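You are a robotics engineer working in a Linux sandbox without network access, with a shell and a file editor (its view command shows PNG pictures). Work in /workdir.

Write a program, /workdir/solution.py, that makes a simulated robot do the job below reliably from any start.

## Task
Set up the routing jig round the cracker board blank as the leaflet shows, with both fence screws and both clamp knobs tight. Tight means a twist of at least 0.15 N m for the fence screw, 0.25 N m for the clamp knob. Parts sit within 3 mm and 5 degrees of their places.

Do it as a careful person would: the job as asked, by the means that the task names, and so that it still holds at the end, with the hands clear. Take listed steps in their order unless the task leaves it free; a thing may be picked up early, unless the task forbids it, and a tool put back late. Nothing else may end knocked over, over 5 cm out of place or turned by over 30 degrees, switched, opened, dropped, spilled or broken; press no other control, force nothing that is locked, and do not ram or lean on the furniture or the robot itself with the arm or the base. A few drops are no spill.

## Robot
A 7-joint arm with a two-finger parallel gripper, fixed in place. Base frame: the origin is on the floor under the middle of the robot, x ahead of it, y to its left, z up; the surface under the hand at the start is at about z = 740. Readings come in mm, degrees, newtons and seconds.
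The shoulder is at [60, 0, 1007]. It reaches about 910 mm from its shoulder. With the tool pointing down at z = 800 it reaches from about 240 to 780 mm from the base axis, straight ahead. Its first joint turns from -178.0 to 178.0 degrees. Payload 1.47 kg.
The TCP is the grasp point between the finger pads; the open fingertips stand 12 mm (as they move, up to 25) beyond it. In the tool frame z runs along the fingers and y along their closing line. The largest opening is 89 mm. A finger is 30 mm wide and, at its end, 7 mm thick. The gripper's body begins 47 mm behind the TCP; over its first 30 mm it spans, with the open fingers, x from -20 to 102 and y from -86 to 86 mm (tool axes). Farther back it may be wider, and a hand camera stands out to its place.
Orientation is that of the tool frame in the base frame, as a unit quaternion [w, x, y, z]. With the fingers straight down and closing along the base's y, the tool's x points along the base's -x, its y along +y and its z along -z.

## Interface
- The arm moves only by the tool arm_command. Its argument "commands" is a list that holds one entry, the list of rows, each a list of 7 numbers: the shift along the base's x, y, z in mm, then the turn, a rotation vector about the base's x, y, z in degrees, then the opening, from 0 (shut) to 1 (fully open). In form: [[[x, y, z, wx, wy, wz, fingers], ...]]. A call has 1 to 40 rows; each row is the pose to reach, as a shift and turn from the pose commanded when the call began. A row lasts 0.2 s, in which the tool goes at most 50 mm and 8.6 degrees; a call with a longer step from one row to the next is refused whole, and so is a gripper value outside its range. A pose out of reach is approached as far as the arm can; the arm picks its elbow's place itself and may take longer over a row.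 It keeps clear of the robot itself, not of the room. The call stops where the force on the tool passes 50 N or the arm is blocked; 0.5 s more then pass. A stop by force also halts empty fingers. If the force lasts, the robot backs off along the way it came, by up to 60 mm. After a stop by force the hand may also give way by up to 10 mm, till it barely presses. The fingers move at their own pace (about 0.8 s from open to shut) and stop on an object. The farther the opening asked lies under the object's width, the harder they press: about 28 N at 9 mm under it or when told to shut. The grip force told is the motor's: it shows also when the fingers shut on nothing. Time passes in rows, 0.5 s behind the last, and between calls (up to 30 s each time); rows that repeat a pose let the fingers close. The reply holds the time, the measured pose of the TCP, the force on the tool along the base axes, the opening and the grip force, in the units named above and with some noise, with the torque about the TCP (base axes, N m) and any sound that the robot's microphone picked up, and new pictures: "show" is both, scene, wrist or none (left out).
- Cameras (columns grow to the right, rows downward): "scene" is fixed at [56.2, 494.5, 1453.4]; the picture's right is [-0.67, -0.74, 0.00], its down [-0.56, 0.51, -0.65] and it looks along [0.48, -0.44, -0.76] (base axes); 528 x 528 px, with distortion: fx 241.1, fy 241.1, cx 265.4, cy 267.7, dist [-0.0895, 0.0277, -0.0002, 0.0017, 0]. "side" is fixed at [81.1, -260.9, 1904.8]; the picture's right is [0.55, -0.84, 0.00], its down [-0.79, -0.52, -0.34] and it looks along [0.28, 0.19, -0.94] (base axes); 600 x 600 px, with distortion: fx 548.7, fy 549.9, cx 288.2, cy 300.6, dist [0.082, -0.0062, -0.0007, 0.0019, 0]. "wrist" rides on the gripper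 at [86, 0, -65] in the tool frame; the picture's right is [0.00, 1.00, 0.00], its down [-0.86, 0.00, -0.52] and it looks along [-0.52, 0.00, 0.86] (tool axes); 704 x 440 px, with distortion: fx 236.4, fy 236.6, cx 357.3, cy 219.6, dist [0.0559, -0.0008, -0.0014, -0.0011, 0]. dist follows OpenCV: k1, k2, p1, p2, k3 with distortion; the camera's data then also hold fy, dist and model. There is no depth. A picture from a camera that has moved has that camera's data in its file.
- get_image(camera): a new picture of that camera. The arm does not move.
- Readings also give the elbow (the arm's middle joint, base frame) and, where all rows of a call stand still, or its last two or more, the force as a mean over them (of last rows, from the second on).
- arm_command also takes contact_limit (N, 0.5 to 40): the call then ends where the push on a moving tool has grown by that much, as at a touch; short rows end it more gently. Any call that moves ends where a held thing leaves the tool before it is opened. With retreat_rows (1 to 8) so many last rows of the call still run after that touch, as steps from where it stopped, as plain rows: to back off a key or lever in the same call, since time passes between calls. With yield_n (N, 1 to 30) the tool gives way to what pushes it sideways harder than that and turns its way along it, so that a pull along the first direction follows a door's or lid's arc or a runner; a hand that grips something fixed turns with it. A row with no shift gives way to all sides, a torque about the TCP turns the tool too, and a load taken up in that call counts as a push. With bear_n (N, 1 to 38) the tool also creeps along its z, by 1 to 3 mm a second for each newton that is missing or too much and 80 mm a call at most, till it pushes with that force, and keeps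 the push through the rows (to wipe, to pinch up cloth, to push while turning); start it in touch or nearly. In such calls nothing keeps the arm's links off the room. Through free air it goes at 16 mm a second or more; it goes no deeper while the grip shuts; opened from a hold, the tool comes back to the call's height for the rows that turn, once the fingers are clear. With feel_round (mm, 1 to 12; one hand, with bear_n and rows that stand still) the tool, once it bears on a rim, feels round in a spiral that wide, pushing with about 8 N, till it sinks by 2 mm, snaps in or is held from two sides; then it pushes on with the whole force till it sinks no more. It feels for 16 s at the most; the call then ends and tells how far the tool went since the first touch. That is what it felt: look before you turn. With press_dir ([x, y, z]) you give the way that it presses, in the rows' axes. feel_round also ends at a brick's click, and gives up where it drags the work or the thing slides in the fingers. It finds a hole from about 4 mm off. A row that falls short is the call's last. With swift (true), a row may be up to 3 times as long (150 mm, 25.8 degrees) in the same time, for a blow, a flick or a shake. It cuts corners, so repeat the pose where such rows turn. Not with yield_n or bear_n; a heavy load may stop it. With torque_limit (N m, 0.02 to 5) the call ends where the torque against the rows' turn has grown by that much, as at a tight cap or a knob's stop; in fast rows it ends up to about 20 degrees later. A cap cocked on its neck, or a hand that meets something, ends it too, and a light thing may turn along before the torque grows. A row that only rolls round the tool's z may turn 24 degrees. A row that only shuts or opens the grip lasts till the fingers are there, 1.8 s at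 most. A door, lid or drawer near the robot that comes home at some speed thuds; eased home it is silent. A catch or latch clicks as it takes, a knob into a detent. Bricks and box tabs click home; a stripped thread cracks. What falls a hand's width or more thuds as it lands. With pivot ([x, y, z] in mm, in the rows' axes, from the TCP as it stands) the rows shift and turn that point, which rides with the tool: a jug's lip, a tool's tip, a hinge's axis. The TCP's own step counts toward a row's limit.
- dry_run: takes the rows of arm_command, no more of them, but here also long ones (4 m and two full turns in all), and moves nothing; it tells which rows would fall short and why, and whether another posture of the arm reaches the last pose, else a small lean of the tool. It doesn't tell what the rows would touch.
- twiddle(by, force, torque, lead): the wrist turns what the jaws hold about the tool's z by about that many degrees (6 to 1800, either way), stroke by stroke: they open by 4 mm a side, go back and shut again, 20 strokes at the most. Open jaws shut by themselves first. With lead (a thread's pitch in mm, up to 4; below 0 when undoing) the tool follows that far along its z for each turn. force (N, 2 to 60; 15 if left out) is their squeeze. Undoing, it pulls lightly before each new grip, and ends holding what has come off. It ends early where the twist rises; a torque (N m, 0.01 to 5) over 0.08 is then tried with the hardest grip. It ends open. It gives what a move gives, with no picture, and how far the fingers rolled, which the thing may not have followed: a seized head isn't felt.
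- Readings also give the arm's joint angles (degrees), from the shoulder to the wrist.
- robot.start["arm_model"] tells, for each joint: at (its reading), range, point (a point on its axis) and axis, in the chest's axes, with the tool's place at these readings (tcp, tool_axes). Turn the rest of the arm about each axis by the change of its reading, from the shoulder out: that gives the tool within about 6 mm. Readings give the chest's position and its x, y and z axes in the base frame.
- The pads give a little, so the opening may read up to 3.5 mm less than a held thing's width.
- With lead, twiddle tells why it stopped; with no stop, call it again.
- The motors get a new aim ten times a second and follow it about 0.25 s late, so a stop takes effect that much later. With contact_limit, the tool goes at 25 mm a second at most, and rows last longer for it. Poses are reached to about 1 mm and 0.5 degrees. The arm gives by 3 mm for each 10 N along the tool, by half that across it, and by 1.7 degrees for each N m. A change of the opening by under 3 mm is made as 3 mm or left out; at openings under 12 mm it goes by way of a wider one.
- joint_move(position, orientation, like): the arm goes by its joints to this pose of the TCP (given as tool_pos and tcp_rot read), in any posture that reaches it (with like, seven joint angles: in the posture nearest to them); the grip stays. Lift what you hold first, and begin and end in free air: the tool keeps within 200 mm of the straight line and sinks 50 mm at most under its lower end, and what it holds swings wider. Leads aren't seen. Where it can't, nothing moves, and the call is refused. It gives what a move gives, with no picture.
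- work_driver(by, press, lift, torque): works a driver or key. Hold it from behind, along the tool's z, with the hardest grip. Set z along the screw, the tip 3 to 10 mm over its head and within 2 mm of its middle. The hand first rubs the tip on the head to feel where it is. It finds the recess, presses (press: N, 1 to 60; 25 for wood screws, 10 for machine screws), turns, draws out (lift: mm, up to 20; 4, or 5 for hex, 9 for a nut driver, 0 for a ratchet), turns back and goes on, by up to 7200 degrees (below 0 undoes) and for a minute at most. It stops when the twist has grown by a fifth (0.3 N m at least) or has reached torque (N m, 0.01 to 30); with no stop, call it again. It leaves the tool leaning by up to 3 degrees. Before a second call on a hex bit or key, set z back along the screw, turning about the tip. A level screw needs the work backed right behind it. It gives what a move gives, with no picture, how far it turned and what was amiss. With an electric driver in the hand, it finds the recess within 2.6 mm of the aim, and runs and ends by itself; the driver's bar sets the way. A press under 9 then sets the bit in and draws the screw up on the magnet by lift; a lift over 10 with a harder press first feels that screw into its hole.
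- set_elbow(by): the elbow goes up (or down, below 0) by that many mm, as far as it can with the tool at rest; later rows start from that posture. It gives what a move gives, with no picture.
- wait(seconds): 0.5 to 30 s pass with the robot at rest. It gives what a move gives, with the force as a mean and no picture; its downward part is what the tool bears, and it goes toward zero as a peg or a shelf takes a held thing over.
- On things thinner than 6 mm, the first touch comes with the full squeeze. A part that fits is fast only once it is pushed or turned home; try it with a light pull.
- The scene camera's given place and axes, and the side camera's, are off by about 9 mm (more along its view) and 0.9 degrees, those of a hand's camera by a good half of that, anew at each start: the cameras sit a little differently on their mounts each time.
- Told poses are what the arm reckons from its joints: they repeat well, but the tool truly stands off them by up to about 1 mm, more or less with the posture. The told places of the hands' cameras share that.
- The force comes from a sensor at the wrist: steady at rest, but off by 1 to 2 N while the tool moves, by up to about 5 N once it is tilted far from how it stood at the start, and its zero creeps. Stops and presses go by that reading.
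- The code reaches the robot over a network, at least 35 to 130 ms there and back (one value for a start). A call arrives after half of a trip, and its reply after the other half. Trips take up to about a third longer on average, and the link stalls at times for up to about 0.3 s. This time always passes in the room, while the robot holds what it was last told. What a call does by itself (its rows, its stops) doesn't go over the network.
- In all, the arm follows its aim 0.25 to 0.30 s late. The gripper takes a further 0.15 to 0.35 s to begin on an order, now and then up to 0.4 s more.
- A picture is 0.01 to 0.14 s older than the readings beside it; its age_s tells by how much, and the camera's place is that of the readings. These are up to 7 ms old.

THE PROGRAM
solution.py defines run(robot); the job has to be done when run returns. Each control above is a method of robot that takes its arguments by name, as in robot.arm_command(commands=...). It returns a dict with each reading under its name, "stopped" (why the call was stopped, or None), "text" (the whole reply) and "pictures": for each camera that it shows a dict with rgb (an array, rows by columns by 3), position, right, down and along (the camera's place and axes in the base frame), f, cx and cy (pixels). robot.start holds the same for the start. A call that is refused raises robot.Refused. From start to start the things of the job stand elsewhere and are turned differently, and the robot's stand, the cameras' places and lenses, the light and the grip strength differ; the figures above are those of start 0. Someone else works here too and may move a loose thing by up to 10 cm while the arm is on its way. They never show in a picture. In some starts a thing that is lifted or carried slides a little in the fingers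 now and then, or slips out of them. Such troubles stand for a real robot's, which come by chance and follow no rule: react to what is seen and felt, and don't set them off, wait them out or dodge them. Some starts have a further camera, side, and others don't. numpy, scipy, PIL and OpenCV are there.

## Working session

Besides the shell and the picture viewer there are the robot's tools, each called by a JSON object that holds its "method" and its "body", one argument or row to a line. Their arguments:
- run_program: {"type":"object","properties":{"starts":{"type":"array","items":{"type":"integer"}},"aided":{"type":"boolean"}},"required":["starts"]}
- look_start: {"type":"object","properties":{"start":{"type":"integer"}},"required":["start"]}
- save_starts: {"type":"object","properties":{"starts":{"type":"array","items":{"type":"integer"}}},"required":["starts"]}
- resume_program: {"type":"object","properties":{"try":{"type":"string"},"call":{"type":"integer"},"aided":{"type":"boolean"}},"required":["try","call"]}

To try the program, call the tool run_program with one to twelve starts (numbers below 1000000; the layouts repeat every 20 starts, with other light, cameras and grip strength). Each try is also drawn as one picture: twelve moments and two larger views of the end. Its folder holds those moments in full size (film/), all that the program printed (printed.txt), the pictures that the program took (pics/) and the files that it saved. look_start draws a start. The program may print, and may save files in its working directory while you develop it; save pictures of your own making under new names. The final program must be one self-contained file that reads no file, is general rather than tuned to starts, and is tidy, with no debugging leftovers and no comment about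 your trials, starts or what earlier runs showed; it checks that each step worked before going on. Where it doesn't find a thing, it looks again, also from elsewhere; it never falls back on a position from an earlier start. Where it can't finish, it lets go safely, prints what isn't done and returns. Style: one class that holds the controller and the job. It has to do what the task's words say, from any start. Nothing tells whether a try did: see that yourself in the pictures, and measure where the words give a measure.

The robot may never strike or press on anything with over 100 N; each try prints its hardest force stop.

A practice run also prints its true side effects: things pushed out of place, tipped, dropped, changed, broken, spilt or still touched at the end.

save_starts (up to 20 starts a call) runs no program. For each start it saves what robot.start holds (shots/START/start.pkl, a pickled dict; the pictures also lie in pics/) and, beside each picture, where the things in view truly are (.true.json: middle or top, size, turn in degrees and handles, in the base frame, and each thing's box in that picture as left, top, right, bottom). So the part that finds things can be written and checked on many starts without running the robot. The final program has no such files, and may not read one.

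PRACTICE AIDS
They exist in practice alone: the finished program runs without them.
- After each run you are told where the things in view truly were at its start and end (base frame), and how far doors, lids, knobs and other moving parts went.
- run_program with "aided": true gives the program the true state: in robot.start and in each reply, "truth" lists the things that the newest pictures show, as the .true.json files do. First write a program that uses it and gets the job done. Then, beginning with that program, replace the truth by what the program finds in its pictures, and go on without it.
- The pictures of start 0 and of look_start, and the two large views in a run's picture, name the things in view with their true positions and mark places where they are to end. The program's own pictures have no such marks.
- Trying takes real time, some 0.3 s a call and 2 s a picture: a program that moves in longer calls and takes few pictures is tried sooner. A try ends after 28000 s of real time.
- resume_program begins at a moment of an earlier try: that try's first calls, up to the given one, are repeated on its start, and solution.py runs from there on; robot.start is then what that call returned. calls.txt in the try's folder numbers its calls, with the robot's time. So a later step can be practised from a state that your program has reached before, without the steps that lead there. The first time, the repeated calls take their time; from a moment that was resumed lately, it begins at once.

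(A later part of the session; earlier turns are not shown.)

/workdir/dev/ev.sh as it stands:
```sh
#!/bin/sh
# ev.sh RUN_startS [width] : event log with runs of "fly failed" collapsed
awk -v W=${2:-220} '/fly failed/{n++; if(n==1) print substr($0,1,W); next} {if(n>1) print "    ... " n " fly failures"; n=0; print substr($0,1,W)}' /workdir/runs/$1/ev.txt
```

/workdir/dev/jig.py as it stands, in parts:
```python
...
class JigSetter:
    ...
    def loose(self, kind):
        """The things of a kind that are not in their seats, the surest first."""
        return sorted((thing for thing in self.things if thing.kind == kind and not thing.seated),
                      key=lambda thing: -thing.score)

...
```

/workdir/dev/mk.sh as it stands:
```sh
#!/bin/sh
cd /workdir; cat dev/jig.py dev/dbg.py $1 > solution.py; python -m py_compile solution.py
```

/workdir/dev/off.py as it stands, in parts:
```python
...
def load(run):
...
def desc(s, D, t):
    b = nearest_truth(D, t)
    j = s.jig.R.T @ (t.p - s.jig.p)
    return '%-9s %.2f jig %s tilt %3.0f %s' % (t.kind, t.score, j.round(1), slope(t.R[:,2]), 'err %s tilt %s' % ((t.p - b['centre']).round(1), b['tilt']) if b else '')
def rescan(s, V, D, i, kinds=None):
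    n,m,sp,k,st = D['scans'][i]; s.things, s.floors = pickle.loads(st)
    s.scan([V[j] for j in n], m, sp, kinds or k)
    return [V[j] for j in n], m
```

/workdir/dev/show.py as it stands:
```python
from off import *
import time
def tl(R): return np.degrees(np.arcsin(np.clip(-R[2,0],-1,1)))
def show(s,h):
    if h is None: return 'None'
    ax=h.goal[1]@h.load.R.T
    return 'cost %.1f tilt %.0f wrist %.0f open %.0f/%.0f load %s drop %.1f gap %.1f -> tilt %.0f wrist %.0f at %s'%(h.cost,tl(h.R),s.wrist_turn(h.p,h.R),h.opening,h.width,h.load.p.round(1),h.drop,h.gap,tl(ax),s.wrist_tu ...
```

```bash
cd /workdir/dev; grep -A4 "== post" /tmp/ev_023_start108.txt | cut -c1-170 | head -14;  grep -A7 "== post" /tmp/ev_023_start110.txt | cut -c1-170 | head -18; cat > o40.py <<'E'
from show import *
for run in ('023_start108','023_start110','023_start109','023_start113'):
    s,V,D=load(run); s.things,s.floors=pickle.loads(D['scans'][1][4])
    for t in s.loose('post'): print(run,desc(s,D,t))
    rescan(s,V,D,0,['post'])
    for t in s.loose('post'): print('   now',desc(s,D,t))
E
python o40.py
```

```text
#343 0s == post [-210.   -15.     9.5] 75s real
#343 0s  find post 0.50 [159.8 167.9   0. ] t90 y83.8 
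#343 0s  NO PLAN 5
#343 0s  find post 0.49 [ 221.9 -121.4   16.2] t180 y174.6 
#343 0s   take cost 6.2 tilt -55 wr 56 open 38/22 load [ 5.3 -0.  22.7] drop 0.0 gap 9.7 -> tilt 35 wr 94 [ -80. -135.   -9.]
--
#379 0s == post [210.  -15.    9.5] 108s real
#379 0s  find post 0.50 [159.8 167.9   0. ] t90 y83.8 
#379 0s  NO PLAN 7
#379 0s  find post 0.50 [159.8 167.9   0. ] t90 y83.8 
#379 0s  NO PLAN 8
#289 0s == post [-210.   -15.     9.5] 51s real
#289 0s  find post 0.48 [ 71.  217.9  -4.8] t95 y142.0 
#289 0s  NO PLAN 1
#289 0s  find post 0.48 [318.1 -87.5  22.5] t180 y173.3 
#289 0s   take cost 6.7 tilt -55 wr 123 open 38/22 load [ 5.3  0.  22.7] drop 0.0 gap 15.6 -> tilt 35 wr 112 [ -80. -135.   -9.]
#296 0s   gripped 22.0 off [0. 0. 0.] F [0. 0. 0.]
#304 0s  find post 0.42 [ -80. -135.   -9.] t90 y-70.7 
#304 0s   take cost 1.5 tilt -0 wr -66 open 38/22 load [-6.5 -0.  23.4] drop 0.0 gap 9.5 -> tilt 0 wr -85 [  -0. -135.   -9.]
--
#337 0s == post [210.  -15.    9.5] 92s real
#337 0s  find post 0.48 [ 71.  217.9  -4.8] t95 y142.0 
#337 0s  NO PLAN 4
#337 0s  find post 0.48 [ 71.  217.9  -4.8] t95 y142.0 
#337 0s  NO PLAN 5
#337 0s  find post 0.48 [ 71.  217.9  -4.8] t95 y142.0 
#337 0s  NO PLAN 6
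#337 0s  find post 0.48 [ 71.  217.9  -4.8] t95 y142.0 
023_start108 post      0.50 jig [159.8 167.9   0. ] tilt  90 err [288.7  61.1  -3.4] tilt 0
023_start108 post      0.49 jig [ 221.9 -121.4   16.2] tilt 180 err [-0.6 -0.7 12.8] tilt 0
   now post      0.49 jig [ 221.9 -121.4   16.2] tilt 180 err [-0.6 -0.7 12.8] tilt 0
   now post      0.39 jig [ 297.9 -116.    22.5] tilt   0 err [-0.3  0.2 10.1] tilt 0
023_start110 post      0.48 jig [318.1 -87.5  22.5] tilt 180 err [ 0.5 -0.6 10.1] tilt 0
023_start110 post      0.48 jig [ 71.  217.9  -4.8] tilt  95 err [326.8 189.8 -17.2] tilt 0
   now post      0.49 jig [ 260.7 -108.3   22.5] tilt 180 err [ 0.7 -0.2 10.1] tilt 0
   now post      0.48 jig [318.1 -87.5  22.5] tilt 180 err [ 0.5 -0.6 10.1] tilt 0
023_start109 post      0.58 jig [312.6 -53.2  11.5] tilt   0 err [-0.1 -0.1 -0.4] tilt 0
023_start109 post      0.49 jig [315.  -94.2  22.5] tilt 180 err [-0.4  0.2 10.6] tilt 0
   now post      0.56 jig [312.6 -53.2  11.5] tilt   0 err [-0.1 -0.1 -0.4] tilt 0
   now post      0.45 jig [313.6 -93.8  22.5] tilt   0 err [-1.1  1.5 10.6] tilt 0
023_start113 post      0.47 jig [101.2 196.2  -0. ] tilt  90 err [ 71.7 226.5 -10.4] tilt 0
023_start113 post      0.46 jig [289.8 -51.3  22.5] tilt   0 err [-0.9  0.2 10.1] tilt 0
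   now post      0.60 jig [290.  -51.2  12.3] tilt   0 err [-0.6  0.1 -0.1] tilt 0
   now post      0.42 jig [ 291.7 -132.    22.5] tilt   0 err [-0.6  0.7 10.1] tilt 0
```

```bash
cd /workdir/runs; grep -h "inspect.*post" 02[0-3]*/ev.txt | cut -c1-130 | head -50
```

```text
#405 834s  inspect 16 post 0.67 [275.7  74.9  11.5] t0 y11.9 err [ 0.1  0.2 -0.2] t0
#460 931s  inspect 17 post 0.67 [358.4 -70.8  11.5] t0 y4.7 err [ 0.4  0.5 -0.2] t0
#342 637s  inspect 8 post 0.61 [ 334.8 -112.7   11.5] t0 y-7.5 err [-0.5 -0.  -0.2] t0
#373 700s  inspect 10 post 0.59 [ 336.  -110.8   11.5] t0 y-14.3 err [-0.6 -0.2 -0.3] t0
#422 791s  inspect 11 post 0.55 [363.6 -63.6  11.5] t0 y-15.2 err [-0.5  0.1 -0.2] t0
#364 665s  inspect 8 post 0.71 [298.7 -97.9  11.5] t0 y-2.9 err [-0.5  0.8 -0.9] t0
#410 751s  inspect 9 post 0.62 [372.3 -45.9  11.5] t0 y-10.7 err [-0.4  0.2 -1. ] t0
#415 777s  inspect 13 post 0.69 [257.9 -60.9  11.5] t0 y-0.3 err [ 0.5  0.9 -0.7] t0
#455 857s  inspect 14 post 0.69 [318.  -51.7  11.5] t0 y12.6 err [ 0.4  0.8 -0.7] t0
#377 663s  inspect 8 post 0.62 [335.7 -57.6  11.5] t0 y-3.8 err [ 0.6  0.7 -1. ] t0
#429 758s  inspect 9 post 0.64 [356.7 -93.2  11.5] t0 y-7.4 err [ 1.1  0.6 -1. ] t0
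#803 1410s  inspect 14 post 0.66 [266.7 -63.8  11.5] t0 y-9.7 err [-0.6 -1.3  0.2] t0
#852 1489s  inspect 15 post 0.73 [ 316.  -124.2    0. ] t90 y-39.1 err [-0.5 -0.9  0.7] t90
#881 1544s  inspect 16 post 0.66 [ -79.6 -132.6   -9. ] t90 y89.2 err [ 0.  -1.   0.7] t90
#738 1306s  inspect 16 post 0.67 [ 217.  -160.     2.5] t0 y-15.5 err [-0.4 -0.7 -0.9] t0
#792 1394s  inspect 17 post 0.74 [ 297.  -120.1   11.5] t0 y-3.2 err [-0.6 -0.7 -0.9] t0
#742 1308s  inspect 16 NONE for post 0.40 [101.2 196.2  -0. ] t90 y-84.9 err [ 40.7 308.5 -12.4] t0
#749 1323s  inspect 18 post 0.74 [ 262.8 -125.8   -0. ] t90 y-101.7 err [-0.7 -0.4 -0.4] t91
#757 1346s  inspect 19 NONE for post 0.22 [ 236.2 -112.1   53.6] t12 y-21.7 err [-9.8 28.1 53.2] t91
#764 1361s  inspect 21 post 0.63 [289.8 -51.1  11.5] t0 y6.3 err [-0.7  0.3 -0.9] t0
#817 1446s  inspect 22 post 0.76 [ 262.6 -125.9   -0. ] t90 y77.9 err [-0.9 -0.4 -0.4] t91
```

```bash
cd /workdir; dev/mk.sh
```

```text
(no output)
```

{"method": "run_program", "body": {
  "starts": [201,207,212,214,208,219,202,200,210,205],
  "aided": true
}}

```text
start 201: the program ran to its end; ended at 2642 s after 1583 calls; force stops 0; side effects: none; picture: runs/024_start201/film.png
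truly, at the start (base frame, mm): routing jig base middle [460.0, 5.0, 783.0], turned -90.0 degrees; drilled fence middle [318.0, 439.0, 759.0], turned 99.0 degrees; stop peg middle [298.0, -358.0, 763.0], turned 121.0 degrees; stop peg middle [468.0, -396.0, 763.0], turned 165.0 degrees; stop peg middle [329.0, -423.0, 763.0], turned -87.0 degrees; cracker board blank middle [417.0, 414.0, 759.0], turned -88.0 degrees; trough template middle [543.0, 419.0, 767.0], turned -88.0 degrees; heel post middle [301.0, -227.0, 763.0], turned -56.0 degrees; hold-down bar middle [455.0, -315.0, 757.0], turned -90.0 degrees; heel post middle [339.0, -349.0, 772.0], turned 58.0 degrees; hold-down bar middle [530.0, -315.0, 757.0], turned -90.0 degrees; fence screw middle [410.0, -494.0, 754.0], turned -137.0 degrees; fence screw middle [422.0, -523.0, 754.0], turned -57.0 degrees; clamp knob middle [375.0, -415.0, 762.0], turned -90.0 degrees; clamp knob middle [593.0, -379.0, 762.0], turned 33.0 degrees; orange tee hex key middle [495.0, -470.0, 797.0], turned -90.0 degrees
truly, at the end (base frame, mm): routing jig base middle [460.0, 5.0, 783.0], turned -90.0 degrees; drilled fence middle [504.0, 5.0, 770.0], turned -90.0 degrees; stop peg middle [445.0, 154.0, 761.0], turned -66.0 degrees; stop peg middle [405.0, 95.0, 761.0], turned 176.0 degrees; stop peg middle [404.0, -85.0, 761.0], turned -86.0 degrees; cracker board blank middle [445.0, 5.0, 770.0], turned -90.0 degrees; trough template middle [449.0, 5.0, 786.0], turned -90.0 degrees; heel post middle [445.0, 215.0, 770.0], turned 72.0 degrees; hold-down bar middle [446.0, 181.0, 800.0], turned -91.0 degrees; heel post middle [445.0, -205.0, 770.0], turned 35.0 degrees; hold-down bar middle [445.0, -171.0, 800.0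], turned -89.0 degrees; fence screw middle [517.0, -40.0, 771.0], turned -67.0 degrees; fence screw middle [517.0, 50.0, 771.0], turned -32.0 degrees; clamp knob middle [445.0, -171.0, 821.0], turned -96.0 degrees; clamp knob middle [445.0, 181.0, 821.0], turned 49.0 degrees; leaflet middle [763.0, 84.0, 873.0], turned -83.0 degrees
The jig is set up, with both screws and both knobs tight.

start 207: the program ran to its end; ended at 2365 s after 1378 calls; force stops 0; side effects: none; picture: runs/024_start207/film.png
truly, at the start (base frame, mm): routing jig base middle [510.0, -45.0, 783.0], turned -90.0 degrees; drilled fence middle [388.0, 364.0, 759.0], turned -86.0 degrees; stop peg middle [357.0, -471.0, 763.0], turned -64.0 degrees; stop peg middle [516.0, -465.0, 763.0], turned 123.0 degrees; stop peg middle [348.0, -217.0, 754.0], turned -100.0 degrees; cracker board blank middle [486.0, 370.0, 759.0], turned -86.0 degrees; trough template middle [612.0, 379.0, 767.0], turned -86.0 degrees; heel post middle [415.0, -365.0, 772.0], turned 129.0 degrees; hold-down bar middle [521.0, -367.0, 757.0], turned -90.0 degrees; heel post middle [465.0, -408.0, 772.0], turned 115.0 degrees; hold-down bar middle [596.0, -367.0, 757.0], turned -90.0 degrees; fence screw middle [452.0, -548.0, 754.0], turned -94.0 degrees; fence screw middle [462.0, -578.0, 754.0], turned 66.0 degrees; clamp knob middle [344.0, -345.0, 762.0], turned 69.0 degrees; clamp knob middle [503.0, -527.0, 762.0], turned 114.0 degrees
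truly, at the end (base frame, mm): routing jig base middle [510.0, -45.0, 783.0], turned -90.0 degrees; drilled fence middle [553.0, -45.0, 770.0], turned -90.0 degrees; stop peg middle [454.0, -135.0, 761.0], turned 11.0 degrees; stop peg middle [454.0, 45.0, 761.0], turned 176.0 degrees; stop peg middle [495.0, 104.0, 761.0], turned 32.0 degrees; cracker board blank middle [494.0, -45.0, 770.0], turned -90.0 degrees; trough template middle [499.0, -45.0, 786.0], turned -90.0 degrees; heel post middle [495.0, 165.0, 770.0], turned -118.0 degrees; hold-down bar middle [495.0, 131.0, 800.0], turned -90.0 degrees; heel post middle [494.0, -255.0, 770.0], turned 86.0 degrees; hold-down bar middle [494.0, -221.0, 800.0], turned -90.0 degrees; fence screw middle [567.0, -90.0, 771.0], turned 35.0 degrees; fence screw middle [567.0, 0.0, 771.0], turned -170.0 degrees; clamp knob middle [495.0, 131.0, 821.0], turned 118.0 degrees; clamp knob middle [495.0, -221.0, 821.0], turned 111.0 degrees; leaflet middle [821.0, -6.0, 873.0], turned -92.0 degrees
The jig is set up, with both screws and both knobs tight.

start 212: the program ran to its end; ended at 2546 s after 1508 calls; force stops 0; side effects: none; picture: runs/024_start212/film.png
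truly, at the start (base frame, mm): routing jig base middle [510.0, -45.0, 783.0], turned -90.0 degrees; drilled fence middle [481.0, 388.0, 759.0], turned -95.0 degrees; stop peg middle [328.0, -256.0, 754.0], turned 73.0 degrees; stop peg middle [327.0, -214.0, 754.0], turned 165.0 degrees; stop peg middle [340.0, -408.0, 763.0], turned -62.0 degrees; cracker board blank middle [579.0, 378.0, 759.0], turned -95.0 degrees; trough template middle [705.0, 367.0, 767.0], turned -95.0 degrees; heel post middle [358.0, -302.0, 772.0], turned -48.0 degrees; hold-down bar middle [505.0, -365.0, 757.0], turned -90.0 degrees; heel post middle [590.0, -404.0, 772.0], turned -129.0 degrees; hold-down bar middle [597.0, -342.0, 757.0], turned -162.0 degrees; fence screw middle [385.0, -563.0, 754.0], turned -70.0 degrees; fence screw middle [471.0, -540.0, 754.0], turned -102.0 degrees; clamp knob middle [414.0, -477.0, 762.0], turned 112.0 degrees; clamp knob middle [428.0, -572.0, 762.0], turned -101.0 degrees; orange tee hex key middle [545.0, -520.0, 797.0], turned -90.0 degrees
truly, at the end (base frame, mm): routing jig base middle [510.0, -45.0, 783.0], turned -90.0 degrees; drilled fence middle [553.0, -45.0, 770.0], turned -90.0 degrees; stop peg middle [454.0, 45.0, 761.0], turned 118.0 degrees; stop peg middle [495.0, 104.0, 761.0], turned -65.0 degrees; stop peg middle [454.0, -135.0, 761.0], turned -17.0 degrees; cracker board blank middle [494.0, -45.0, 770.0], turned -90.0 degrees; trough template middle [499.0, -45.0, 786.0], turned -90.0 degrees; heel post middle [494.0, 165.0, 770.0], turned 74.0 degrees; hold-down bar middle [494.0, -221.0, 800.0], turned -89.0 degrees; heel post middle [495.0, -255.0, 770.0], turned -163.0 degrees; hold-down bar middle [494.0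, 131.0, 800.0], turned -90.0 degrees; fence screw middle [567.0, 0.0, 771.0], turned -41.0 degrees; fence screw middle [567.0, -90.0, 771.0], turned 3.0 degrees; clamp knob middle [494.0, 131.0, 821.0], turned 163.0 degrees; clamp knob middle [495.0, -221.0, 821.0], turned -115.0 degrees; leaflet middle [835.0, -30.0, 873.0], turned -92.0 degrees
The jig is set up, with both screws and both knobs tight.

start 214: the program ran to its end; ended at 5413 s after 3029 calls; force stops 0; side effects: none; picture: runs/024_start214/film.png
truly, at the start (base frame, mm): routing jig base middle [510.0, -45.0, 783.0], turned -90.0 degrees; drilled fence middle [342.0, 251.0, 759.0], turned -93.0 degrees; stop peg middle [335.0, -201.0, 754.0], turned -174.0 degrees; stop peg middle [337.0, -311.0, 763.0], turned 87.0 degrees; stop peg middle [499.0, -475.0, 763.0], turned 157.0 degrees; cracker board blank middle [478.0, 363.0, 759.0], turned -93.0 degrees; trough template middle [604.0, 357.0, 767.0], turned -93.0 degrees; heel post middle [435.0, -374.0, 772.0], turned -16.0 degrees; hold-down bar middle [507.0, -394.0, 757.0], turned 92.0 degrees; heel post middle [456.0, -415.0, 772.0], turned 74.0 degrees; hold-down bar middle [580.0, -365.0, 757.0], turned -90.0 degrees; fence screw middle [350.0, -500.0, 766.0], turned -90.0 degrees; fence screw middle [384.0, -541.0, 754.0], turned 127.0 degrees; clamp knob middle [425.0, -465.0, 762.0], turned -90.0 degrees; clamp knob middle [441.0, -560.0, 762.0], turned 42.0 degrees
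truly, at the end (base frame, mm): routing jig base middle [510.0, -45.0, 783.0], turned -90.0 degrees; drilled fence middle [554.0, -45.0, 770.0], turned -90.0 degrees; stop peg middle [335.0, -201.0, 754.0], turned -174.0 degrees; stop peg middle [338.0, -312.0, 763.0], turned 87.0 degrees; stop peg middle [500.0, -476.0, 763.0], turned 157.0 degrees; cracker board blank middle [478.0, 363.0, 759.0], turned -93.0 degrees; trough template middle [604.0, 357.0, 767.0], turned -93.0 degrees; heel post middle [436.0, -375.0, 772.0], turned -17.0 degrees; hold-down bar middle [544.0, -440.0, 757.0], turned 92.0 degrees; heel post middle [457.0, -416.0, 772.0], turned 74.0 degrees; hold-down bar middle [581.0, -366.0, 757.0], turned -90.0 degrees; fence screw middle [567.0, -90.0, 771.0], turned -51.0 degrees; fence screw middle [567.0, 0.0, 771.0], turned 94.0 degrees; clamp knob middle [426.0, -466.0, 762.0], turned -90.0 degrees; clamp knob middle [442.0, -561.0, 762.0], turned 41.0 degrees; leaflet middle [817.0, -141.0, 873.0], turned -92.0 degrees
Stopped: no loose key was found. Not done: screw, peg, blank, template, post, bar, knob.

start 208: the program ran to its end; ended at 3779 s after 2092 calls; force stops 0; side effects: none; picture: runs/024_start208/film.png
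truly, at the start (base frame, mm): routing jig base middle [510.0, -95.0, 783.0], turned -90.0 degrees; drilled fence middle [374.0, 317.0, 759.0], turned -93.0 degrees; stop peg middle [328.0, -271.0, 754.0], turned 119.0 degrees; stop peg middle [341.0, -402.0, 763.0], turned -61.0 degrees; stop peg middle [321.0, -518.0, 763.0], turned -111.0 degrees; cracker board blank middle [472.0, 312.0, 759.0], turned -93.0 degrees; trough template middle [599.0, 306.0, 767.0], turned -93.0 degrees; heel post middle [394.0, -394.0, 772.0], turned 114.0 degrees; hold-down bar middle [505.0, -415.0, 757.0], turned -90.0 degrees; heel post middle [389.0, -317.0, 763.0], turned -88.0 degrees; hold-down bar middle [582.0, -451.0, 757.0], turned -88.0 degrees; fence screw middle [604.0, -564.0, 754.0], turned 7.0 degrees; fence screw middle [329.0, -605.0, 754.0], turned -130.0 degrees; clamp knob middle [459.0, -521.0, 762.0], turned -82.0 degrees; clamp knob middle [497.0, -624.0, 762.0], turned 8.0 degrees; first routing jig parts board middle [496.0, 311.0, 750.0], turned -93.0 degrees
truly, at the end (base frame, mm): routing jig base middle [510.0, -95.0, 783.0], turned -90.0 degrees; drilled fence middle [554.0, -95.0, 770.0], turned -90.0 degrees; stop peg middle [328.0, -271.0, 754.0], turned 119.0 degrees; stop peg middle [341.0, -402.0, 763.0], turned -61.0 degrees; stop peg middle [321.0, -518.0, 763.0], turned -111.0 degrees; cracker board blank middle [472.0, 312.0, 759.0], turned -93.0 degrees; trough template middle [599.0, 306.0, 767.0], turned -93.0 degrees; heel post middle [394.0, -394.0, 772.0], turned 114.0 degrees; hold-down bar middle [505.0, -415.0, 757.0], turned -90.0 degrees; heel post middle [389.0, -317.0, 763.0], turned -88.0 degrees; hold-down bar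 middle [582.0, -451.0, 757.0], turned -88.0 degrees; fence screw middle [567.0, -50.0, 771.0], turned -147.0 degrees; fence screw middle [567.0, -140.0, 771.0], turned -37.0 degrees; clamp knob middle [459.0, -521.0, 762.0], turned -82.0 degrees; clamp knob middle [497.0, -624.0, 762.0], turned 8.0 degrees; leaflet middle [785.0, -111.0, 873.0], turned -95.0 degrees
Stopped: no loose key was found. Not done: screw, peg, blank, template, post, bar, knob.

start 219: the program ran to its end; ended at 1152 s after 747 calls; force stops 0; side effects: none; picture: runs/024_start219/film.png
truly, at the start (base frame, mm): routing jig base middle [510.0, -145.0, 783.0], turned -90.0 degrees; drilled fence middle [366.0, 214.0, 759.0], turned -98.0 degrees; stop peg middle [387.0, -347.0, 754.0], turned -38.0 degrees; stop peg middle [417.0, -556.0, 763.0], turned 50.0 degrees; stop peg middle [361.0, -302.0, 754.0], turned -59.0 degrees; cracker board blank middle [476.0, 280.0, 759.0], turned -85.0 degrees; trough template middle [607.0, 260.0, 767.0], turned -90.0 degrees; heel post middle [417.0, -425.0, 772.0], turned -90.0 degrees; hold-down bar middle [505.0, -465.0, 757.0], turned -90.0 degrees; heel post middle [448.0, -492.0, 772.0], turned -109.0 degrees; hold-down bar middle [580.0, -465.0, 757.0], turned -90.0 degrees; fence screw middle [591.0, -614.0, 754.0], turned -67.0 degrees; fence screw middle [343.0, -582.0, 754.0], turned 77.0 degrees; clamp knob middle [324.0, -368.0, 753.0], turned -154.0 degrees; clamp knob middle [452.0, -676.0, 762.0], turned -125.0 degrees; leaflet middle [776.0, -240.0, 873.0], turned -91.0 degrees
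truly, at the end (base frame, mm): routing jig base middle [510.0, -146.0, 783.0], turned -90.0 degrees; drilled fence middle [553.0, -146.0, 770.0], turned -90.0 degrees; stop peg middle [387.0, -347.0, 754.0], turned -38.0 degrees; stop peg middle [417.0, -556.0, 763.0], turned 50.0 degrees; stop peg middle [361.0, -302.0, 754.0], turned -59.0 degrees; cracker board blank middle [476.0, 280.0, 759.0], turned -85.0 degrees; trough template middle [607.0, 260.0, 767.0], turned -90.0 degrees; heel post middle [417.0, -425.0, 772.0], turned -90.0 degrees; hold-down bar middle [505.0, -465.0, 757.0], turned -90.0 degrees; heel post middle [448.0, -492.0, 772.0], turned -109.0 degrees; hold-down bar middle [580.0, -465.0, 757.0], turned -90.0 degrees; fence screw middle [591.0, -614.0, 754.0], turned -67.0 degrees; fence screw middle [566.0, -191.0, 776.0], turned 86.0 degrees; clamp knob middle [324.0, -368.0, 753.0], turned -154.0 degrees; clamp knob middle [452.0, -676.0, 762.0], turned -125.0 degrees; orange tee hex key middle [572.0, -175.0, 818.0], turned 32.0 degrees
Stopped: no loose key was found. Not done: screw, peg, blank, template, post, bar, knob.

start 202: the program ran to its end; ended at 1828 s after 959 calls; force stops 0; side effects: none; picture: runs/024_start202/film.png
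truly, at the start (base frame, mm): routing jig base middle [463.0, 329.0, 783.0], turned -45.0 degrees; drilled fence middle [64.0, 501.0, 759.0], turned -42.0 degrees; stop peg middle [493.0, 75.0, 754.0], turned 28.0 degrees; stop peg middle [806.0, 105.0, 763.0], turned -135.0 degrees; stop peg middle [651.0, -86.0, 763.0], turned 23.0 degrees; cracker board blank middle [130.0, 574.0, 759.0], turned -42.0 degrees; trough template middle [215.0, 667.0, 767.0], turned -42.0 degrees; heel post middle [651.0, 67.0, 772.0], turned 172.0 degrees; hold-down bar middle [686.0, 99.0, 757.0], turned -45.0 degrees; heel post middle [602.0, 103.0, 772.0], turned -50.0 degrees; hold-down bar middle [739.0, 152.0, 757.0], turned -45.0 degrees; fence screw middle [679.0, -134.0, 754.0], turned -104.0 degrees; fence screw middle [745.0, -163.0, 751.0], turned -82.0 degrees; clamp knob middle [546.0, -45.0, 756.0], turned 145.0 degrees; clamp knob middle [774.0, -6.0, 762.0], turned -159.0 degrees; second routing jig parts board middle [725.0, 32.0, 764.0], turned -45.0 degrees
truly, at the end (base frame, mm): routing jig base middle [463.0, 329.0, 783.0], turned -45.0 degrees; drilled fence middle [494.0, 360.0, 770.0], turned -45.0 degrees; stop peg middle [493.0, 75.0, 754.0], turned 28.0 degrees; stop peg middle [806.0, 105.0, 763.0], turned -135.0 degrees; stop peg middle [650.0, -86.0, 763.0], turned 23.0 degrees; cracker board blank middle [130.0, 574.0, 759.0], turned -42.0 degrees; trough template middle [215.0, 667.0, 767.0], turned -42.0 degrees; heel post middle [651.0, 67.0, 772.0], turned 172.0 degrees; hold-down bar middle [686.0, 99.0, 757.0], turned -45.0 degrees; heel post middle [602.0, 104.0, 772.0], turned -50.0 degrees; hold-down bar middle [739.0, 152.0,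 757.0], turned -45.0 degrees; fence screw middle [535.0, 337.0, 771.0], turned -27.0 degrees; fence screw middle [472.0, 401.0, 771.0], turned 72.0 degrees; clamp knob middle [546.0, -45.0, 756.0], turned 145.0 degrees; clamp knob middle [774.0, -6.0, 762.0], turned -159.0 degrees; orange tee hex key middle [337.0, 175.0, 788.0], turned 55.0 degrees
Stopped: the key did not go into its place. Not done: screw, peg, blank, template, post, bar, knob.

start 200: the program ran to its end; ended at 2168 s after 1285 calls; force stops 0; side effects: none; picture: runs/024_start200/film.png
truly, at the start (base frame, mm): routing jig base middle [460.0, 5.0, 783.0], turned -90.0 degrees; drilled fence middle [349.0, 361.0, 759.0], turned -103.0 degrees; stop peg middle [584.0, -222.0, 754.0], turned 113.0 degrees; stop peg middle [275.0, -275.0, 763.0], turned -126.0 degrees; stop peg middle [542.0, -413.0, 763.0], turned -47.0 degrees; cracker board blank middle [473.0, 424.0, 759.0], turned -95.0 degrees; trough template middle [599.0, 414.0, 767.0], turned -95.0 degrees; heel post middle [304.0, -374.0, 772.0], turned -99.0 degrees; hold-down bar middle [450.0, -338.0, 757.0], turned 86.0 degrees; heel post middle [396.0, -307.0, 772.0], turned 55.0 degrees; hold-down bar middle [530.0, -315.0, 757.0], turned -90.0 degrees; fence screw middle [388.0, -537.0, 754.0], turned -117.0 degrees; fence screw middle [531.0, -478.0, 754.0], turned -39.0 degrees; clamp knob middle [381.0, -397.0, 762.0], turned 13.0 degrees; clamp knob middle [419.0, -479.0, 762.0], turned 23.0 degrees; orange tee hex key middle [495.0, -470.0, 797.0], turned -90.0 degrees
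truly, at the end (base frame, mm): routing jig base middle [460.0, 5.0, 783.0], turned -90.0 degrees; drilled fence middle [504.0, 5.0, 770.0], turned -90.0 degrees; stop peg middle [445.0, 154.0, 761.0], turned 156.0 degrees; stop peg middle [404.0, 95.0, 761.0], turned -103.0 degrees; stop peg middle [404.0, -85.0, 761.0], turned -48.0 degrees; cracker board blank middle [445.0, 6.0, 770.0], turned -90.0 degrees; trough template middle [449.0, 5.0, 786.0], turned -90.0 degrees; heel post middle [445.0, -205.0, 770.0], turned -117.0 degrees; hold-down bar middle [445.0, -170.0, 800.0], turned 91.0 degrees; heel post middle [445.0, 215.0, 770.0], turned 177.0 degrees; hold-down bar middle [444.0, 181.0, 800.0], turned -91.0 degrees; fence screw middle [517.0, 50.0, 771.0], turned -133.0 degrees; fence screw middle [517.0, -40.0, 771.0], turned 44.0 degrees; clamp knob middle [445.0, 181.0, 821.0], turned 55.0 degrees; clamp knob middle [445.0, -171.0, 821.0], turned 30.0 degrees; leaflet middle [674.0, 26.0, 873.0], turned -88.0 degrees
The jig is set up, with both screws and both knobs tight.

start 210: the program ran to its end; ended at 1136 s after 624 calls; force stops 0; side effects: none; picture: runs/024_start210/film.png
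truly, at the start (base frame, mm): routing jig base middle [460.0, -95.0, 783.0], turned -90.0 degrees; drilled fence middle [292.0, 320.0, 759.0], turned -92.0 degrees; stop peg middle [332.0, -252.0, 754.0], turned 33.0 degrees; stop peg middle [289.0, -470.0, 763.0], turned 15.0 degrees; stop peg middle [460.0, -530.0, 763.0], turned 143.0 degrees; cracker board blank middle [390.0, 316.0, 759.0], turned -92.0 degrees; trough template middle [517.0, 311.0, 767.0], turned -92.0 degrees; heel post middle [352.0, -355.0, 772.0], turned 149.0 degrees; hold-down bar middle [449.0, -428.0, 757.0], turned -121.0 degrees; heel post middle [373.0, -412.0, 772.0], turned -178.0 degrees; hold-down bar middle [530.0, -415.0, 757.0], turned -90.0 degrees; fence screw middle [328.0, -571.0, 754.0], turned -132.0 degrees; fence screw middle [300.0, -610.0, 766.0], turned -90.0 degrees; clamp knob middle [375.0, -515.0, 762.0], turned -90.0 degrees; clamp knob middle [366.0, -620.0, 762.0], turned 95.0 degrees
truly, at the end (base frame, mm): routing jig base middle [460.0, -95.0, 783.0], turned -90.0 degrees; drilled fence middle [504.0, -95.0, 770.0], turned -90.0 degrees; stop peg middle [332.0, -252.0, 754.0], turned 33.0 degrees; stop peg middle [289.0, -470.0, 763.0], turned 15.0 degrees; stop peg middle [460.0, -530.0, 763.0], turned 143.0 degrees; cracker board blank middle [390.0, 316.0, 759.0], turned -92.0 degrees; trough template middle [517.0, 311.0, 767.0], turned -92.0 degrees; heel post middle [352.0, -355.0, 772.0], turned 149.0 degrees; hold-down bar middle [449.0, -428.0, 757.0], turned -121.0 degrees; heel post middle [373.0, -412.0, 772.0], turned -178.0 degrees; hold-down bar middle [530.0, -415.0, 757.0], turned -90.0 degrees; fence screw middle [517.0, -140.0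, 771.0], turned 95.0 degrees; fence screw middle [517.0, -50.0, 771.0], turned -39.0 degrees; clamp knob middle [375.0, -515.0, 762.0], turned -90.0 degrees; clamp knob middle [366.0, -620.0, 762.0], turned 95.0 degrees; orange tee hex key middle [358.0, -95.0, 772.0], turned 178.0 degrees
Stopped: no loose key was found. Not done: screw, peg, blank, template, post, bar, knob.

start 205: the program ran to its end; ended at 4308 s after 2413 calls; force stops 0; side effects: none; picture: runs/024_start205/film.png
truly, at the start (base frame, mm): routing jig base middle [510.0, -95.0, 783.0], turned -90.0 degrees; drilled fence middle [324.0, 88.0, 755.0], turned 101.0 degrees; stop peg middle [322.0, -430.0, 763.0], turned -169.0 degrees; stop peg middle [361.0, -250.0, 754.0], turned 93.0 degrees; stop peg middle [335.0, -310.0, 754.0], turned -130.0 degrees; cracker board blank middle [437.0, 333.0, 759.0], turned -90.0 degrees; trough template middle [563.0, 333.0, 767.0], turned -90.0 degrees; heel post middle [453.0, -431.0, 772.0], turned 171.0 degrees; hold-down bar middle [505.0, -424.0, 757.0], turned -88.0 degrees; heel post middle [417.0, -452.0, 772.0], turned -88.0 degrees; hold-down bar middle [602.0, -406.0, 757.0], turned 12.0 degrees; fence screw middle [592.0, -544.0, 754.0], turned -30.0 degrees; fence screw middle [356.0, -624.0, 766.0], turned -88.0 degrees; clamp knob middle [403.0, -505.0, 762.0], turned -6.0 degrees; clamp knob middle [403.0, -596.0, 762.0], turned 21.0 degrees; second routing jig parts board middle [487.0, -500.0, 764.0], turned -88.0 degrees
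truly, at the end (base frame, mm): routing jig base middle [510.0, -95.0, 783.0], turned -90.0 degrees; drilled fence middle [554.0, -95.0, 770.0], turned -90.0 degrees; stop peg middle [454.0, -185.0, 761.0], turned -155.0 degrees; stop peg middle [495.0, 54.0, 761.0], turned -82.0 degrees; stop peg middle [454.0, -5.0, 761.0], turned -76.0 degrees; cracker board blank middle [495.0, -94.0, 770.0], turned -90.0 degrees; trough template middle [499.0, -95.0, 786.0], turned -90.0 degrees; heel post middle [495.0, 115.0, 770.0], turned -116.0 degrees; hold-down bar middle [495.0, -271.0, 800.0], turned -89.0 degrees; heel post middle [495.0, -305.0, 770.0], turned -126.0 degrees; hold-down bar middle [495.0, 81.0, 800.0], turned 91.0 degrees; fence screw middle [567.0, -140.0, 771.0], turned 59.0 degrees; fence screw middle [567.0, -50.0, 771.0], turned -39.0 degrees; clamp knob middle [495.0, 81.0, 821.0], turned -16.0 degrees; clamp knob middle [495.0, -271.0, 821.0], turned -12.0 degrees; leaflet middle [811.0, -185.0, 873.0], turned -99.0 degrees
The jig is set up, with both screws and both knobs tight.
```

```bash
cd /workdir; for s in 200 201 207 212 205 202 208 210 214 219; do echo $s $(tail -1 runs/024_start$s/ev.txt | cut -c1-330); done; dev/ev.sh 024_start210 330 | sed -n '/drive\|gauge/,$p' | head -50
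```

```text
200 #1285 2167s END 2999s real fe 3 sc> sc 3 T sc 3 T D D ke 7 pe 3 pe 3 pe 3 bl 3 te 4 po 3 po 3 ba 5 ba 3 kn 3 T kn 3 T
201 #1583 2641s END 3504s real fe 3 sc> sc 3 T sc 3 T T D D ke 13 pe 4 pe 3 pe 3 bl 3 te 4 po 3 po 3 ba 3 ba 3 kn 3 T kn 3 T
207 #1378 2364s END 3097s real fe 3 sc 3 T sc> sc 3 T D D ke 5 pe 3 pe 3 pe 3 bl 3 te 3 po 4 po 3 ba 3 ba 3 kn 3 T kn 3 T
212 #1508 2545s END 3370s real fe 3 sc> sc 3 T sc 3 T D D ke 12 pe 3 pe 3 pe 3 bl 3 te 3 po 3 po 3 ba 3 ba 3 kn 3 T kn 3 T
205 #2413 4307s END 5892s real fe 3 sc> sc 3 T sc 3 T NODRIVE NODRIVE ke LOST ke> ke 23 D D ke ke NOTIN 3 ke> ke 15 pe LOST pe 3 pe 3 pe 3 bl 3 te 4 po 3 po 3 ba 3 ba 3 kn 4 T kn 3 T
202 #959 1828s END 2331s real fe 3 sc> sc 3 T sc> sc 3 T D D ke noplan noplan noplan noplan noplan noplan noplan noplan noplan noplan noplan noplan
208 #2092 3778s END 4551s real fe 3 noplan sc> sc 3 T noplan noplan ke 24 sc> ke NOTIN 21 sc 3 T NODRIVE NODRIVE ke 6
210 #624 1135s END 1428s real fe 4 sc 3 T sc 3 T D D ke ke LOST
214 #3029 5412s END 6508s real fe 3 sc 3 T sc> sc 3 T D NODRIVE ke NOTIN NOTIN NOTIN ke NOTIN NOTIN 21 NODRIVE ke 3
219 #747 1151s END 1478s real fe 3 sc NOTIN LOST noplan noplan ke NOTIN NOTIN 6
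#354 653s   drive (45, 57, 11) arc 25 tilt 10
#356 659s   gauge 47 c [-1.4 -0.  10.6] [0.6 0.  1.3] tip [-4.3  0.   2. ] mid err [-0.7 -0.3  1.8] t1
#364 673s    STOP stopped in row 8: the torque grew by the amount asked; the commanded pose is now the measured one [ 0.5  0.6 -0.7]
#372 684s   drive True 0.00 [-1.2 0.5 0.6]>[-0.7 1.6 -2.3]-21! 0.03 0.39 0.37
#372 684s   drive (-45, 57, 11) arc 25 tilt 7
#374 688s   gauge 48 c [-0.8 -0.  11.9] [0.9 0.  1.7] tip [-4.9  0.   2.2] mid err [-1.   0.5  0.4] t1
#417 773s   gauge 49 c [ 0.1 -0.  13.7] [ 0.  0. -0.] tip [-0.4  0.   0. ] mid err [-1.3  0.6  0.6] t3
#441 821s    STOP stopped in row 13: the torque grew by the amount asked; the commanded pose is now the measured one [ 0.  -1.1 -0.4]
#451 833s   drive True 0.00 [0.2 -0.3 -0.4]>[0.5 -0.6 -0.3]-72 -0.01 [1.8 -0.5 -0.5]>[1.4 -0.5 -0.4]-72 0.00 [-0.9 1.5 -0.5]>[-1.1 2.6 -0.5]-72 0.01 [-0.8 -1.1 -0.6]>[-0.4 -1.1 -0.6]-72 0.00 [0.8 0.9 -0.6]>[1.3 2.2 -0.3]-72 0.00 [-1.6 0.1 -0.5]>[-0.9 -0.2 -0.6]-72 0.00 [0.8 -2.1 -0.4]>[0.8 -1.4 -0.8]-72 -0.01 [-2.2 0.5 -1.1]>[-1
#453 837s   gauge 50 c [ 0.1 -0.  13.6] [ 0.3  0.  -0.2] tip [-6.5  0.  -0.1] mid err [-1.7  0.   0.5] t2
#453 837s   carry FAILED [ -0.3 -63.8 135.6] [476.1  34.1 144.4] 20.0
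#455 841s   gauge 51 c [ 0.4 -0.  13.4] [0.  0.  0.1] tip [0.3 0.  0.1] mid err [-1.3 -0.5  0.6] t3
#455 841s   carry FAILED [  0.5 -66.1 135.6] [476.1  34.1 144.5] 20.0
#457 844s   gauge 52 c [ 0.4 -0.  13.5] [-0.  0. -0.] tip [-0.  0. -0.] mid err [-1.2  0.2  1. ] t3
#457 844s   carry FAILED [ -0.2 -65.9 135.2] [476.1  34.1 144.5] 20.0
#457 844s   put aside
#471 876s  inspect 5 key 0.66 [  0.4 -53.2  87. ] t0 y-105.0 err [-0.5  0.4 38.3] t0
#471 876s == key [475.3  34.1  76. ] 1180s real
#478 887s  inspect 6 key 0.59 [  0.2 -53.3  87. ] t0 y-105.4 err [-0.7  0.6 38.3] t0
#478 887s   take cost 4.1 tilt 10 wr -0 open 36/20 load [-2.   0.  10.7] drop 0.0 gap 20.0 -> tilt 10 wr 143 [475.  34.  76.]
#492 909s   gripped 20.0 off [ 0.1  0.7 -0.1] F [-1.  -0.6 -0.7]
#493 911s    STOP stopped in row 7: the held thing left the tool; the commanded pose is now the measured one [-0.8 -1.  -0.8]
#493 911s   carry FAILED [  0.5 -49.4 128.7] [ -0.  -61.2 132.2] 0.0
#493 911s   gauge False c [-2.   0.  10.7] [0. 0. 0.] tip [0. 0. 0.] mid err [ -6.   -1.1 -30.2] t0
#493 911s   carry FAILED [  0.5 -49.4 128.7] [471.5  34.1 141.2] 0.0
#493 911s   carry FAILED [  0.5 -49.4 128.7] [ -0.  -61.2 132.2] 0.0
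#493 911s   gauge False c [-2.   0.  10.7] [0. 0. 0.] tip [0. 0. 0.] mid err [ -6.   -1.1 -30.2] t0
#493 911s   carry FAILED [  0.5 -49.4 128.7] [471.5  34.1 141.2] 0.0
#493 911s   carry FAILED [  0.5 -49.4 128.7] [ -0.  -61.2 132.2] 0.0
#493 911s   gauge False c [-2.   0.  10.7] [0. 0. 0.] tip [0. 0. 0.] mid err [ -6.   -1.1 -30.2] t0
#493 911s   carry FAILED [  0.5 -49.4 128.7] [471.5  34.1 141.2] 0.0
#493 911s   LOST key [  0.5 -49.4 128.7]
#501 926s   scan 7 [ -0.5 -53.1   0. ] (200, 200) key:
#518 952s   scan 8 [ 0. 30.  0.] (600, 270) fence: blank:0.72 template:0.57 key: bar:0.73,0.72 knob:0.75,0.74 post:0.58,0.54 peg:0.77,0.76,0.68 screw: socket:0.85,0.80,0.78,0.75,0.74,0.67,0.54
#547 1019s    fly failed [ -2.3 -49.4 275. ] [   5.5 -177.1  154.7] tilt -20 wr 62 8
    ... 2 fly failures
#573 1055s   scan 9 [ 0. 30.  0.] (600, 270) key:
#603 1100s    fly failed [ -2.5 -48.8 275.1] [   5.5 -177.1  154.7] tilt -20 wr 62 4
#623 1128s   scan 10 [ 0. 30.  0.] (600, 270) key:
#624 1135s END 1428s real fe 4 sc 3 T sc 3 T D D ke ke LOST
```

```bash
cd /workdir; echo == 202; dev/ev.sh 024_start202 260 | sed -n '/inspect.*key/,$p' | head -30; echo == 219; dev/ev.sh 024_start219 420 | sed -n '/== screw/,$p' | head -50
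```

```text
== 202
#390 737s  inspect 6 key 0.71 [474.9  34.6  76. ] t0 y0.0 err [-0.4 -0.  39.1] t0
#390 737s   take cost 4.8 tilt 20 wr 133 open 36/20 load [-2.  -0.  10.7] drop 0.0 gap 20.0 -> tilt 20 wr 134 [475.  35.  76.]
#401 759s   gripped 20.0 off [-0.1  0.2  0.7] F [0.6 0.2 0.2]
#402 762s   drive (45, 57, 11) arc 25 tilt 20
#404 768s   gauge 52 c [-1.8 -0.  10.6] [0.9 0.  1.6] tip [-4.6  0.   3.4] mid err [-1.5  0.2  1.5] t0
#447 851s   gauge 53 c [-0.9 -0.  12.2] [0.1 0.  0.2] tip [0.8 0.  0. ] mid err [-0.4 -0.6  2.1] t4
#487 933s   gauge 54 c [-0.8 -0.  12.4] [-0.   0.  -0.2] tip [-0.6  0.  -0. ] mid err [-1.4  0.1  1.2] t3
#527 1013s   gauge 55 c [-0.9 -0.  12.3] [0.2 0.  0.5] tip [1.  0.  0.3] mid err [-0.3  0.1  1.7] t4
#535 1027s    STOP stopped in row 5: the torque grew by the amount asked; the commanded pose is now the measured one [ 1.1  0.5 -0.2]
#551 1045s   drive True 0.00 [0.2 -0.2 -1.4]>[-0.9 -0.4 -1.4]-72 -0.01 [1.5 0.6 -1.3]>[1.1 0.4 -1.2]-72 0.00 [-0.5 1.7 -1.2]>[-1.3 2. -1.2]-72 0.00 [-0.2 -1.1 -1.3]>[-1.4 -0.9 -1. ]-72 -0.01 [0.6 2. -1.1]>[-0.3 3. -1.1]-72 -0.01 [-1.5 -0.5 -1.4]>[-1.4 -0.2 -1.
#551 1045s   drive (-45, 57, 11) arc 25 tilt 17
#553 1049s   gauge 56 c [-0.7 -0.  12.8] [-0.1  0.  -0.5] tip [-2.2  0.   0.1] mid err [-1.2  0.4  1.9] t3
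#596 1134s   gauge 57 c [-0.8 -0.  12.3] [0.1 0.  0.2] tip [ 1.  0. -0.] mid err [-1.   0.8  2.5] t4
#639 1219s   gauge 58 c [-0.7 -0.  12.6] [-0.1  0.  -0.1] tip [ 0.4  0.  -0.2] mid err [-0.8 -0.2  2. ] t4
#681 1304s   gauge 59 c [-0.8 -0.  12.5] [0.1 0.  0.1] tip [-1.4  0.   0.5] mid err [-1.3  0.3  1.9] t3
#707 1354s   gauge 60 c [-0.7 -0.  12.5] [0.  0.  0.2] tip [ 1.2  0.  -0.1] mid err [-1.4 -0.   2.8] t4
#749 1438s   gauge 61 c [-0.7 -0.  12.7] [-0.1  0.  -0.3] tip [-0.4  0.  -0.2] mid err [-1.  -0.2  2.2] t4
#790 1521s   gauge 62 c [-0.8 -0.  12.5] [0.  0.  0.1] tip [ 0.4  0.  -0. ] mid err [-1.2  0.7  1.7] t4
#816 1571s   gauge 63 c [-0.8 -0.  12.6] [0.1 0.  0.3] tip [0.  0.  0.4] mid err [-1.3 -0.5  2.5] t4
#839 1616s    STOP stopped in row 13: the torque grew by the amount asked; the commanded pose is now the measured one [-0.2 -0.1 -1.3]
#847 1626s   drive True 0.03 [-0.1 0.7 -1.6]>[-0.4 0.7 -1.2]-72 0.01 [0.9 -0.9 -1.3]>[1.1 -1.4 -1.7]-71 0.01 [0.7 1.9 -1.4]>[-0.1 2.8 -1.5]-72 0.01 [-1.3 0.4 -1.4]>[-1.5 0.4 -1.5]-72 0.03 [1.6 -0.2 -1.6]>[1.8 0.7 -1.4]-72 0.02 [-0.3 1.4 -1.6]>[-0.1 1.3 -1.6]-7
#849 1629s   gauge 64 c [-0.6 -0.  12.9] [-0.1  0.  -0.3] tip [-1.3  0.   0.1] mid err [-2.3 -0.   2.2] t3
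#849 1629s   carry FAILED [ -0.9 -61.1 134.4] [470.9  34.6 143. ] 20.0
#851 1633s   gauge 65 c [-0.7 -0.  12.6] [-0.2  0.  -0.2] tip [ 1.5  0.  -0.7] mid err [-0.7  0.5  2. ] t5
#851 1633s   carry FAILED [  0.7 -60.4 133.9] [470.6  34.6 142.7] 20.0
#853 1636s   gauge 66 c [-0.8 -0.  12.4] [0.1 0.  0. ] tip [-1.4  0.   0.4] mid err [-1.5 -0.1  2.4] t3
#853 1636s   carry FAILED [ -0.3 -61.1 133.7] [470.9  34.6 142.8] 20.0
#853 1636s   put aside
#867 1668s   scan 8 [ -0.3 -55.   86.1] (160, 160) key:0.60
#867 1668s  inspect 7 NONE for key 0.36 [ -0.3 -55.   86.1] t1 y-89.7 err [ 87.2 115.5  58.2] t180
== 219
#92 176s == screw [45. 57. 16.] 363s real
#99 187s  inspect 2 screw 0.81 [ 436.6 -166.5   -5.4] t83 y-68.4 err [-0.1  0.7  0.4] t83
#99 187s   take cost 15.0 tilt 20 wr -101 open 29/13 load [-23.6   0.   28.6] drop 0.0 gap 1.0 -> tilt -63 wr -71 [45. 57. 16.]
#117 215s   gripped 12.3 off [0.4 0.5 1.3] F [ 0.  -0.2 -0.1]
#165 281s   insert False [-1.1 0.6 21.3][-1 -0 3] [-0.8 0.7 21.3][-1 1 3] [-0.7 2.2 21.4][-1 -1 3] [-1.5 -0.5 16.8][-0 0 0] [-1.5 -0.5 16.8][0 -0 0] [-6.6 2.6 3.7][-5 -1 6] [-8.5 2.9 0 ][-6 -0 7]
#165 281s   LOST screw [22.  59.6 49.8]
#166 282s    STOP stopped in row 4: the held thing left the tool; the commanded pose is now the measured one [-0.3 -0.4  1. ]
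#173 294s   scan 3 [36.5 59.9  0. ] (200, 200) screw:
#190 323s   scan 4 [ 0. 30.  0.] (600, 270) fence: blank:0.68 template:0.66 key:0.68 bar:0.78,0.74 knob:0.80,0.59 post:0.57,0.54 peg:0.77,0.75,0.74 screw: socket:0.89,0.86,0.83,0.82,0.74,0.57,0.39
#219 388s    fly failed [ -4.8 -49.5 275.6] [  -4.1 -178.   154.7] tilt -20 wr 0 8
#239 416s   scan 5 [ 0. 30.  0.] (600, 270) screw:0.68
#247 434s  inspect 6 screw 0.74 [469.2  81.3  -5.4] t83 y-129.6 err [-0.4  0.2  0.4] t83
#247 434s  NO PLAN 0
#254 447s  inspect 7 screw 0.72 [469.   81.3  -5.4] t83 y-24.7 err [-0.4  0.4  0.4] t83
#254 447s  NO PLAN 1
#254 447s == key [45. 57. 87.] 682s real
#261 462s  inspect 8 key 0.69 [475.1  35.2  76. ] t0 y-0.0 err [-0.4  0.4 38.7] t0
#261 462s   take cost 5.7 tilt 30 wr 142 open 36/20 load [-2.   0.  10.7] drop 0.0 gap 20.0 -> tilt 30 wr 111 [45. 57. 87.]
#271 479s   gripped 19.9 off [ 0.7  0.1 -0. ] F [-0.5 -0.2  0.8]
#274 488s   gauge 69 c [-1.8  0.  10.6] [0.7 0.  1.6] tip [-5.4 -0.   4.9] mid err [-1.8  0.2  2.9] t1
#532 816s   insert False [-1  0.8 18.2][-3 -0 3] [-0  0.1 17.7][-3 0 3] [-1.7 0.2 17.9][0 -0 3] [0.3 -0.8 17.7][-0 1 3] [0  0.8 17.8][0 -0 3] [-1.2 -0.1 17.7][0 -0 3] [0.7 -0.1 17.8][-3 -0 3] [0.1 0.4 17.6][0 -0 3] [0.1 0.4 17.6][0 -0 3] [-0.5 -0.8 17.4][-0 -0 3] [2.1 1.4 17.5][-4 -1 2] [1.9 -0 17.3][0 0 3] [-2.1 1.7 17.2][0 -0 3] [0.1 -1.8 17.2][0 -0 4] [0.9 1.9 17.3][-0 -0 3] [-2 -0.9 17.2][0 -0 3] [1.7 -1.4 17.2][
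#534 820s   gauge 70 c [-1.   0.  12.2] [1. 0. 3.] tip [5.4 0.  0.8] mid err [-1.8 -0.4  4.7] t9
#577 877s   insert False [-0.4 -0.2 16.9][-1 -0 2] [-0  1.3 16.7][-3 1 2] [-0.6 1.1 16.6][0 0 3] [-0.6 1.1 16.6][0 0 3] [-0.8 1.3 16.6][0 0 3] [-0.2 1.2 16.7][-0 1 3] [-0.7 1.7 16 ][0 0 3] [3.7 3.5 13.8][-0 0 -0]
#579 881s   gauge 71 c [-0.1  0.  15.3] [0. 0. 0.] tip [0. 0. 0.] mid err [-3.6  0.8  8.8] t12
#610 922s   insert True [0.2 0.3 15.7][-0 0 -0] [0.2 0.3 15.7][0 0 -0] [0.3 0 13.6][-0 -0 3] [0.3 -0.3 13.2][-0 -0 3] [3.6 0.6 11.4][-0 -0 3] [5.3 2.4 4.3][3 -0 9]
#617 936s  seen_at 1 key 0.25 [45.8 57.6 84.4] t7 y0.0 err [ -5.2 -15.4  26.2] t90 miss [ 0.8  0.6 -2.6]
#624 947s   scan 10 [48.5 59.  91.2] (160, 160) key:
#624 947s  inspect 9 NONE for key 0.36 [48.5 59.  91.2] t1 y-0.5 err [ -3.8 -18.   32.9] t90
#641 973s   scan 11 [ 0. 30.  0.] (600, 270) fence: blank:0.69 template:0.68 key:0.33 bar:0.77,0.73 knob:0.80,0.59 post:0.57,0.55 peg:0.81,0.75,0.73 screw:0.71 socket:0.87,0.83,0.82,0.81,0.73,0.55,0.40
#648 1013s   scan 13 [40.5 63.3 29. ] (160, 160) key:
#648 1013s  inspect 12 NONE for key 0.28 [40.5 63.3 29. ] t180 y0.7 err [  0.6 -10.1 -29.3] t90
#677 1048s    fly failed [ -3.3 -50.1 276.1] [  -4.1 -178.   154.7] tilt -20 wr 0 4
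#697 1077s   scan 14 [ 0. 30.  0.] (600, 270) key:
#726 1118s    fly failed [ -3.8 -49.9 275.4] [  -4.1 -178.   154.7] tilt -20 wr 0 4
#746 1145s   scan 15 [ 0. 30.  0.] (600, 270) key:
#747 1151s END 1478s real fe 3 sc NOTIN LOST noplan noplan ke NOTIN NOTIN 6
```

```bash
cd /workdir; echo == 208; dev/ev.sh 024_start208 300 | sed -n '/NO PLAN 1/,$p' | head -80
```

```text
== 208
```

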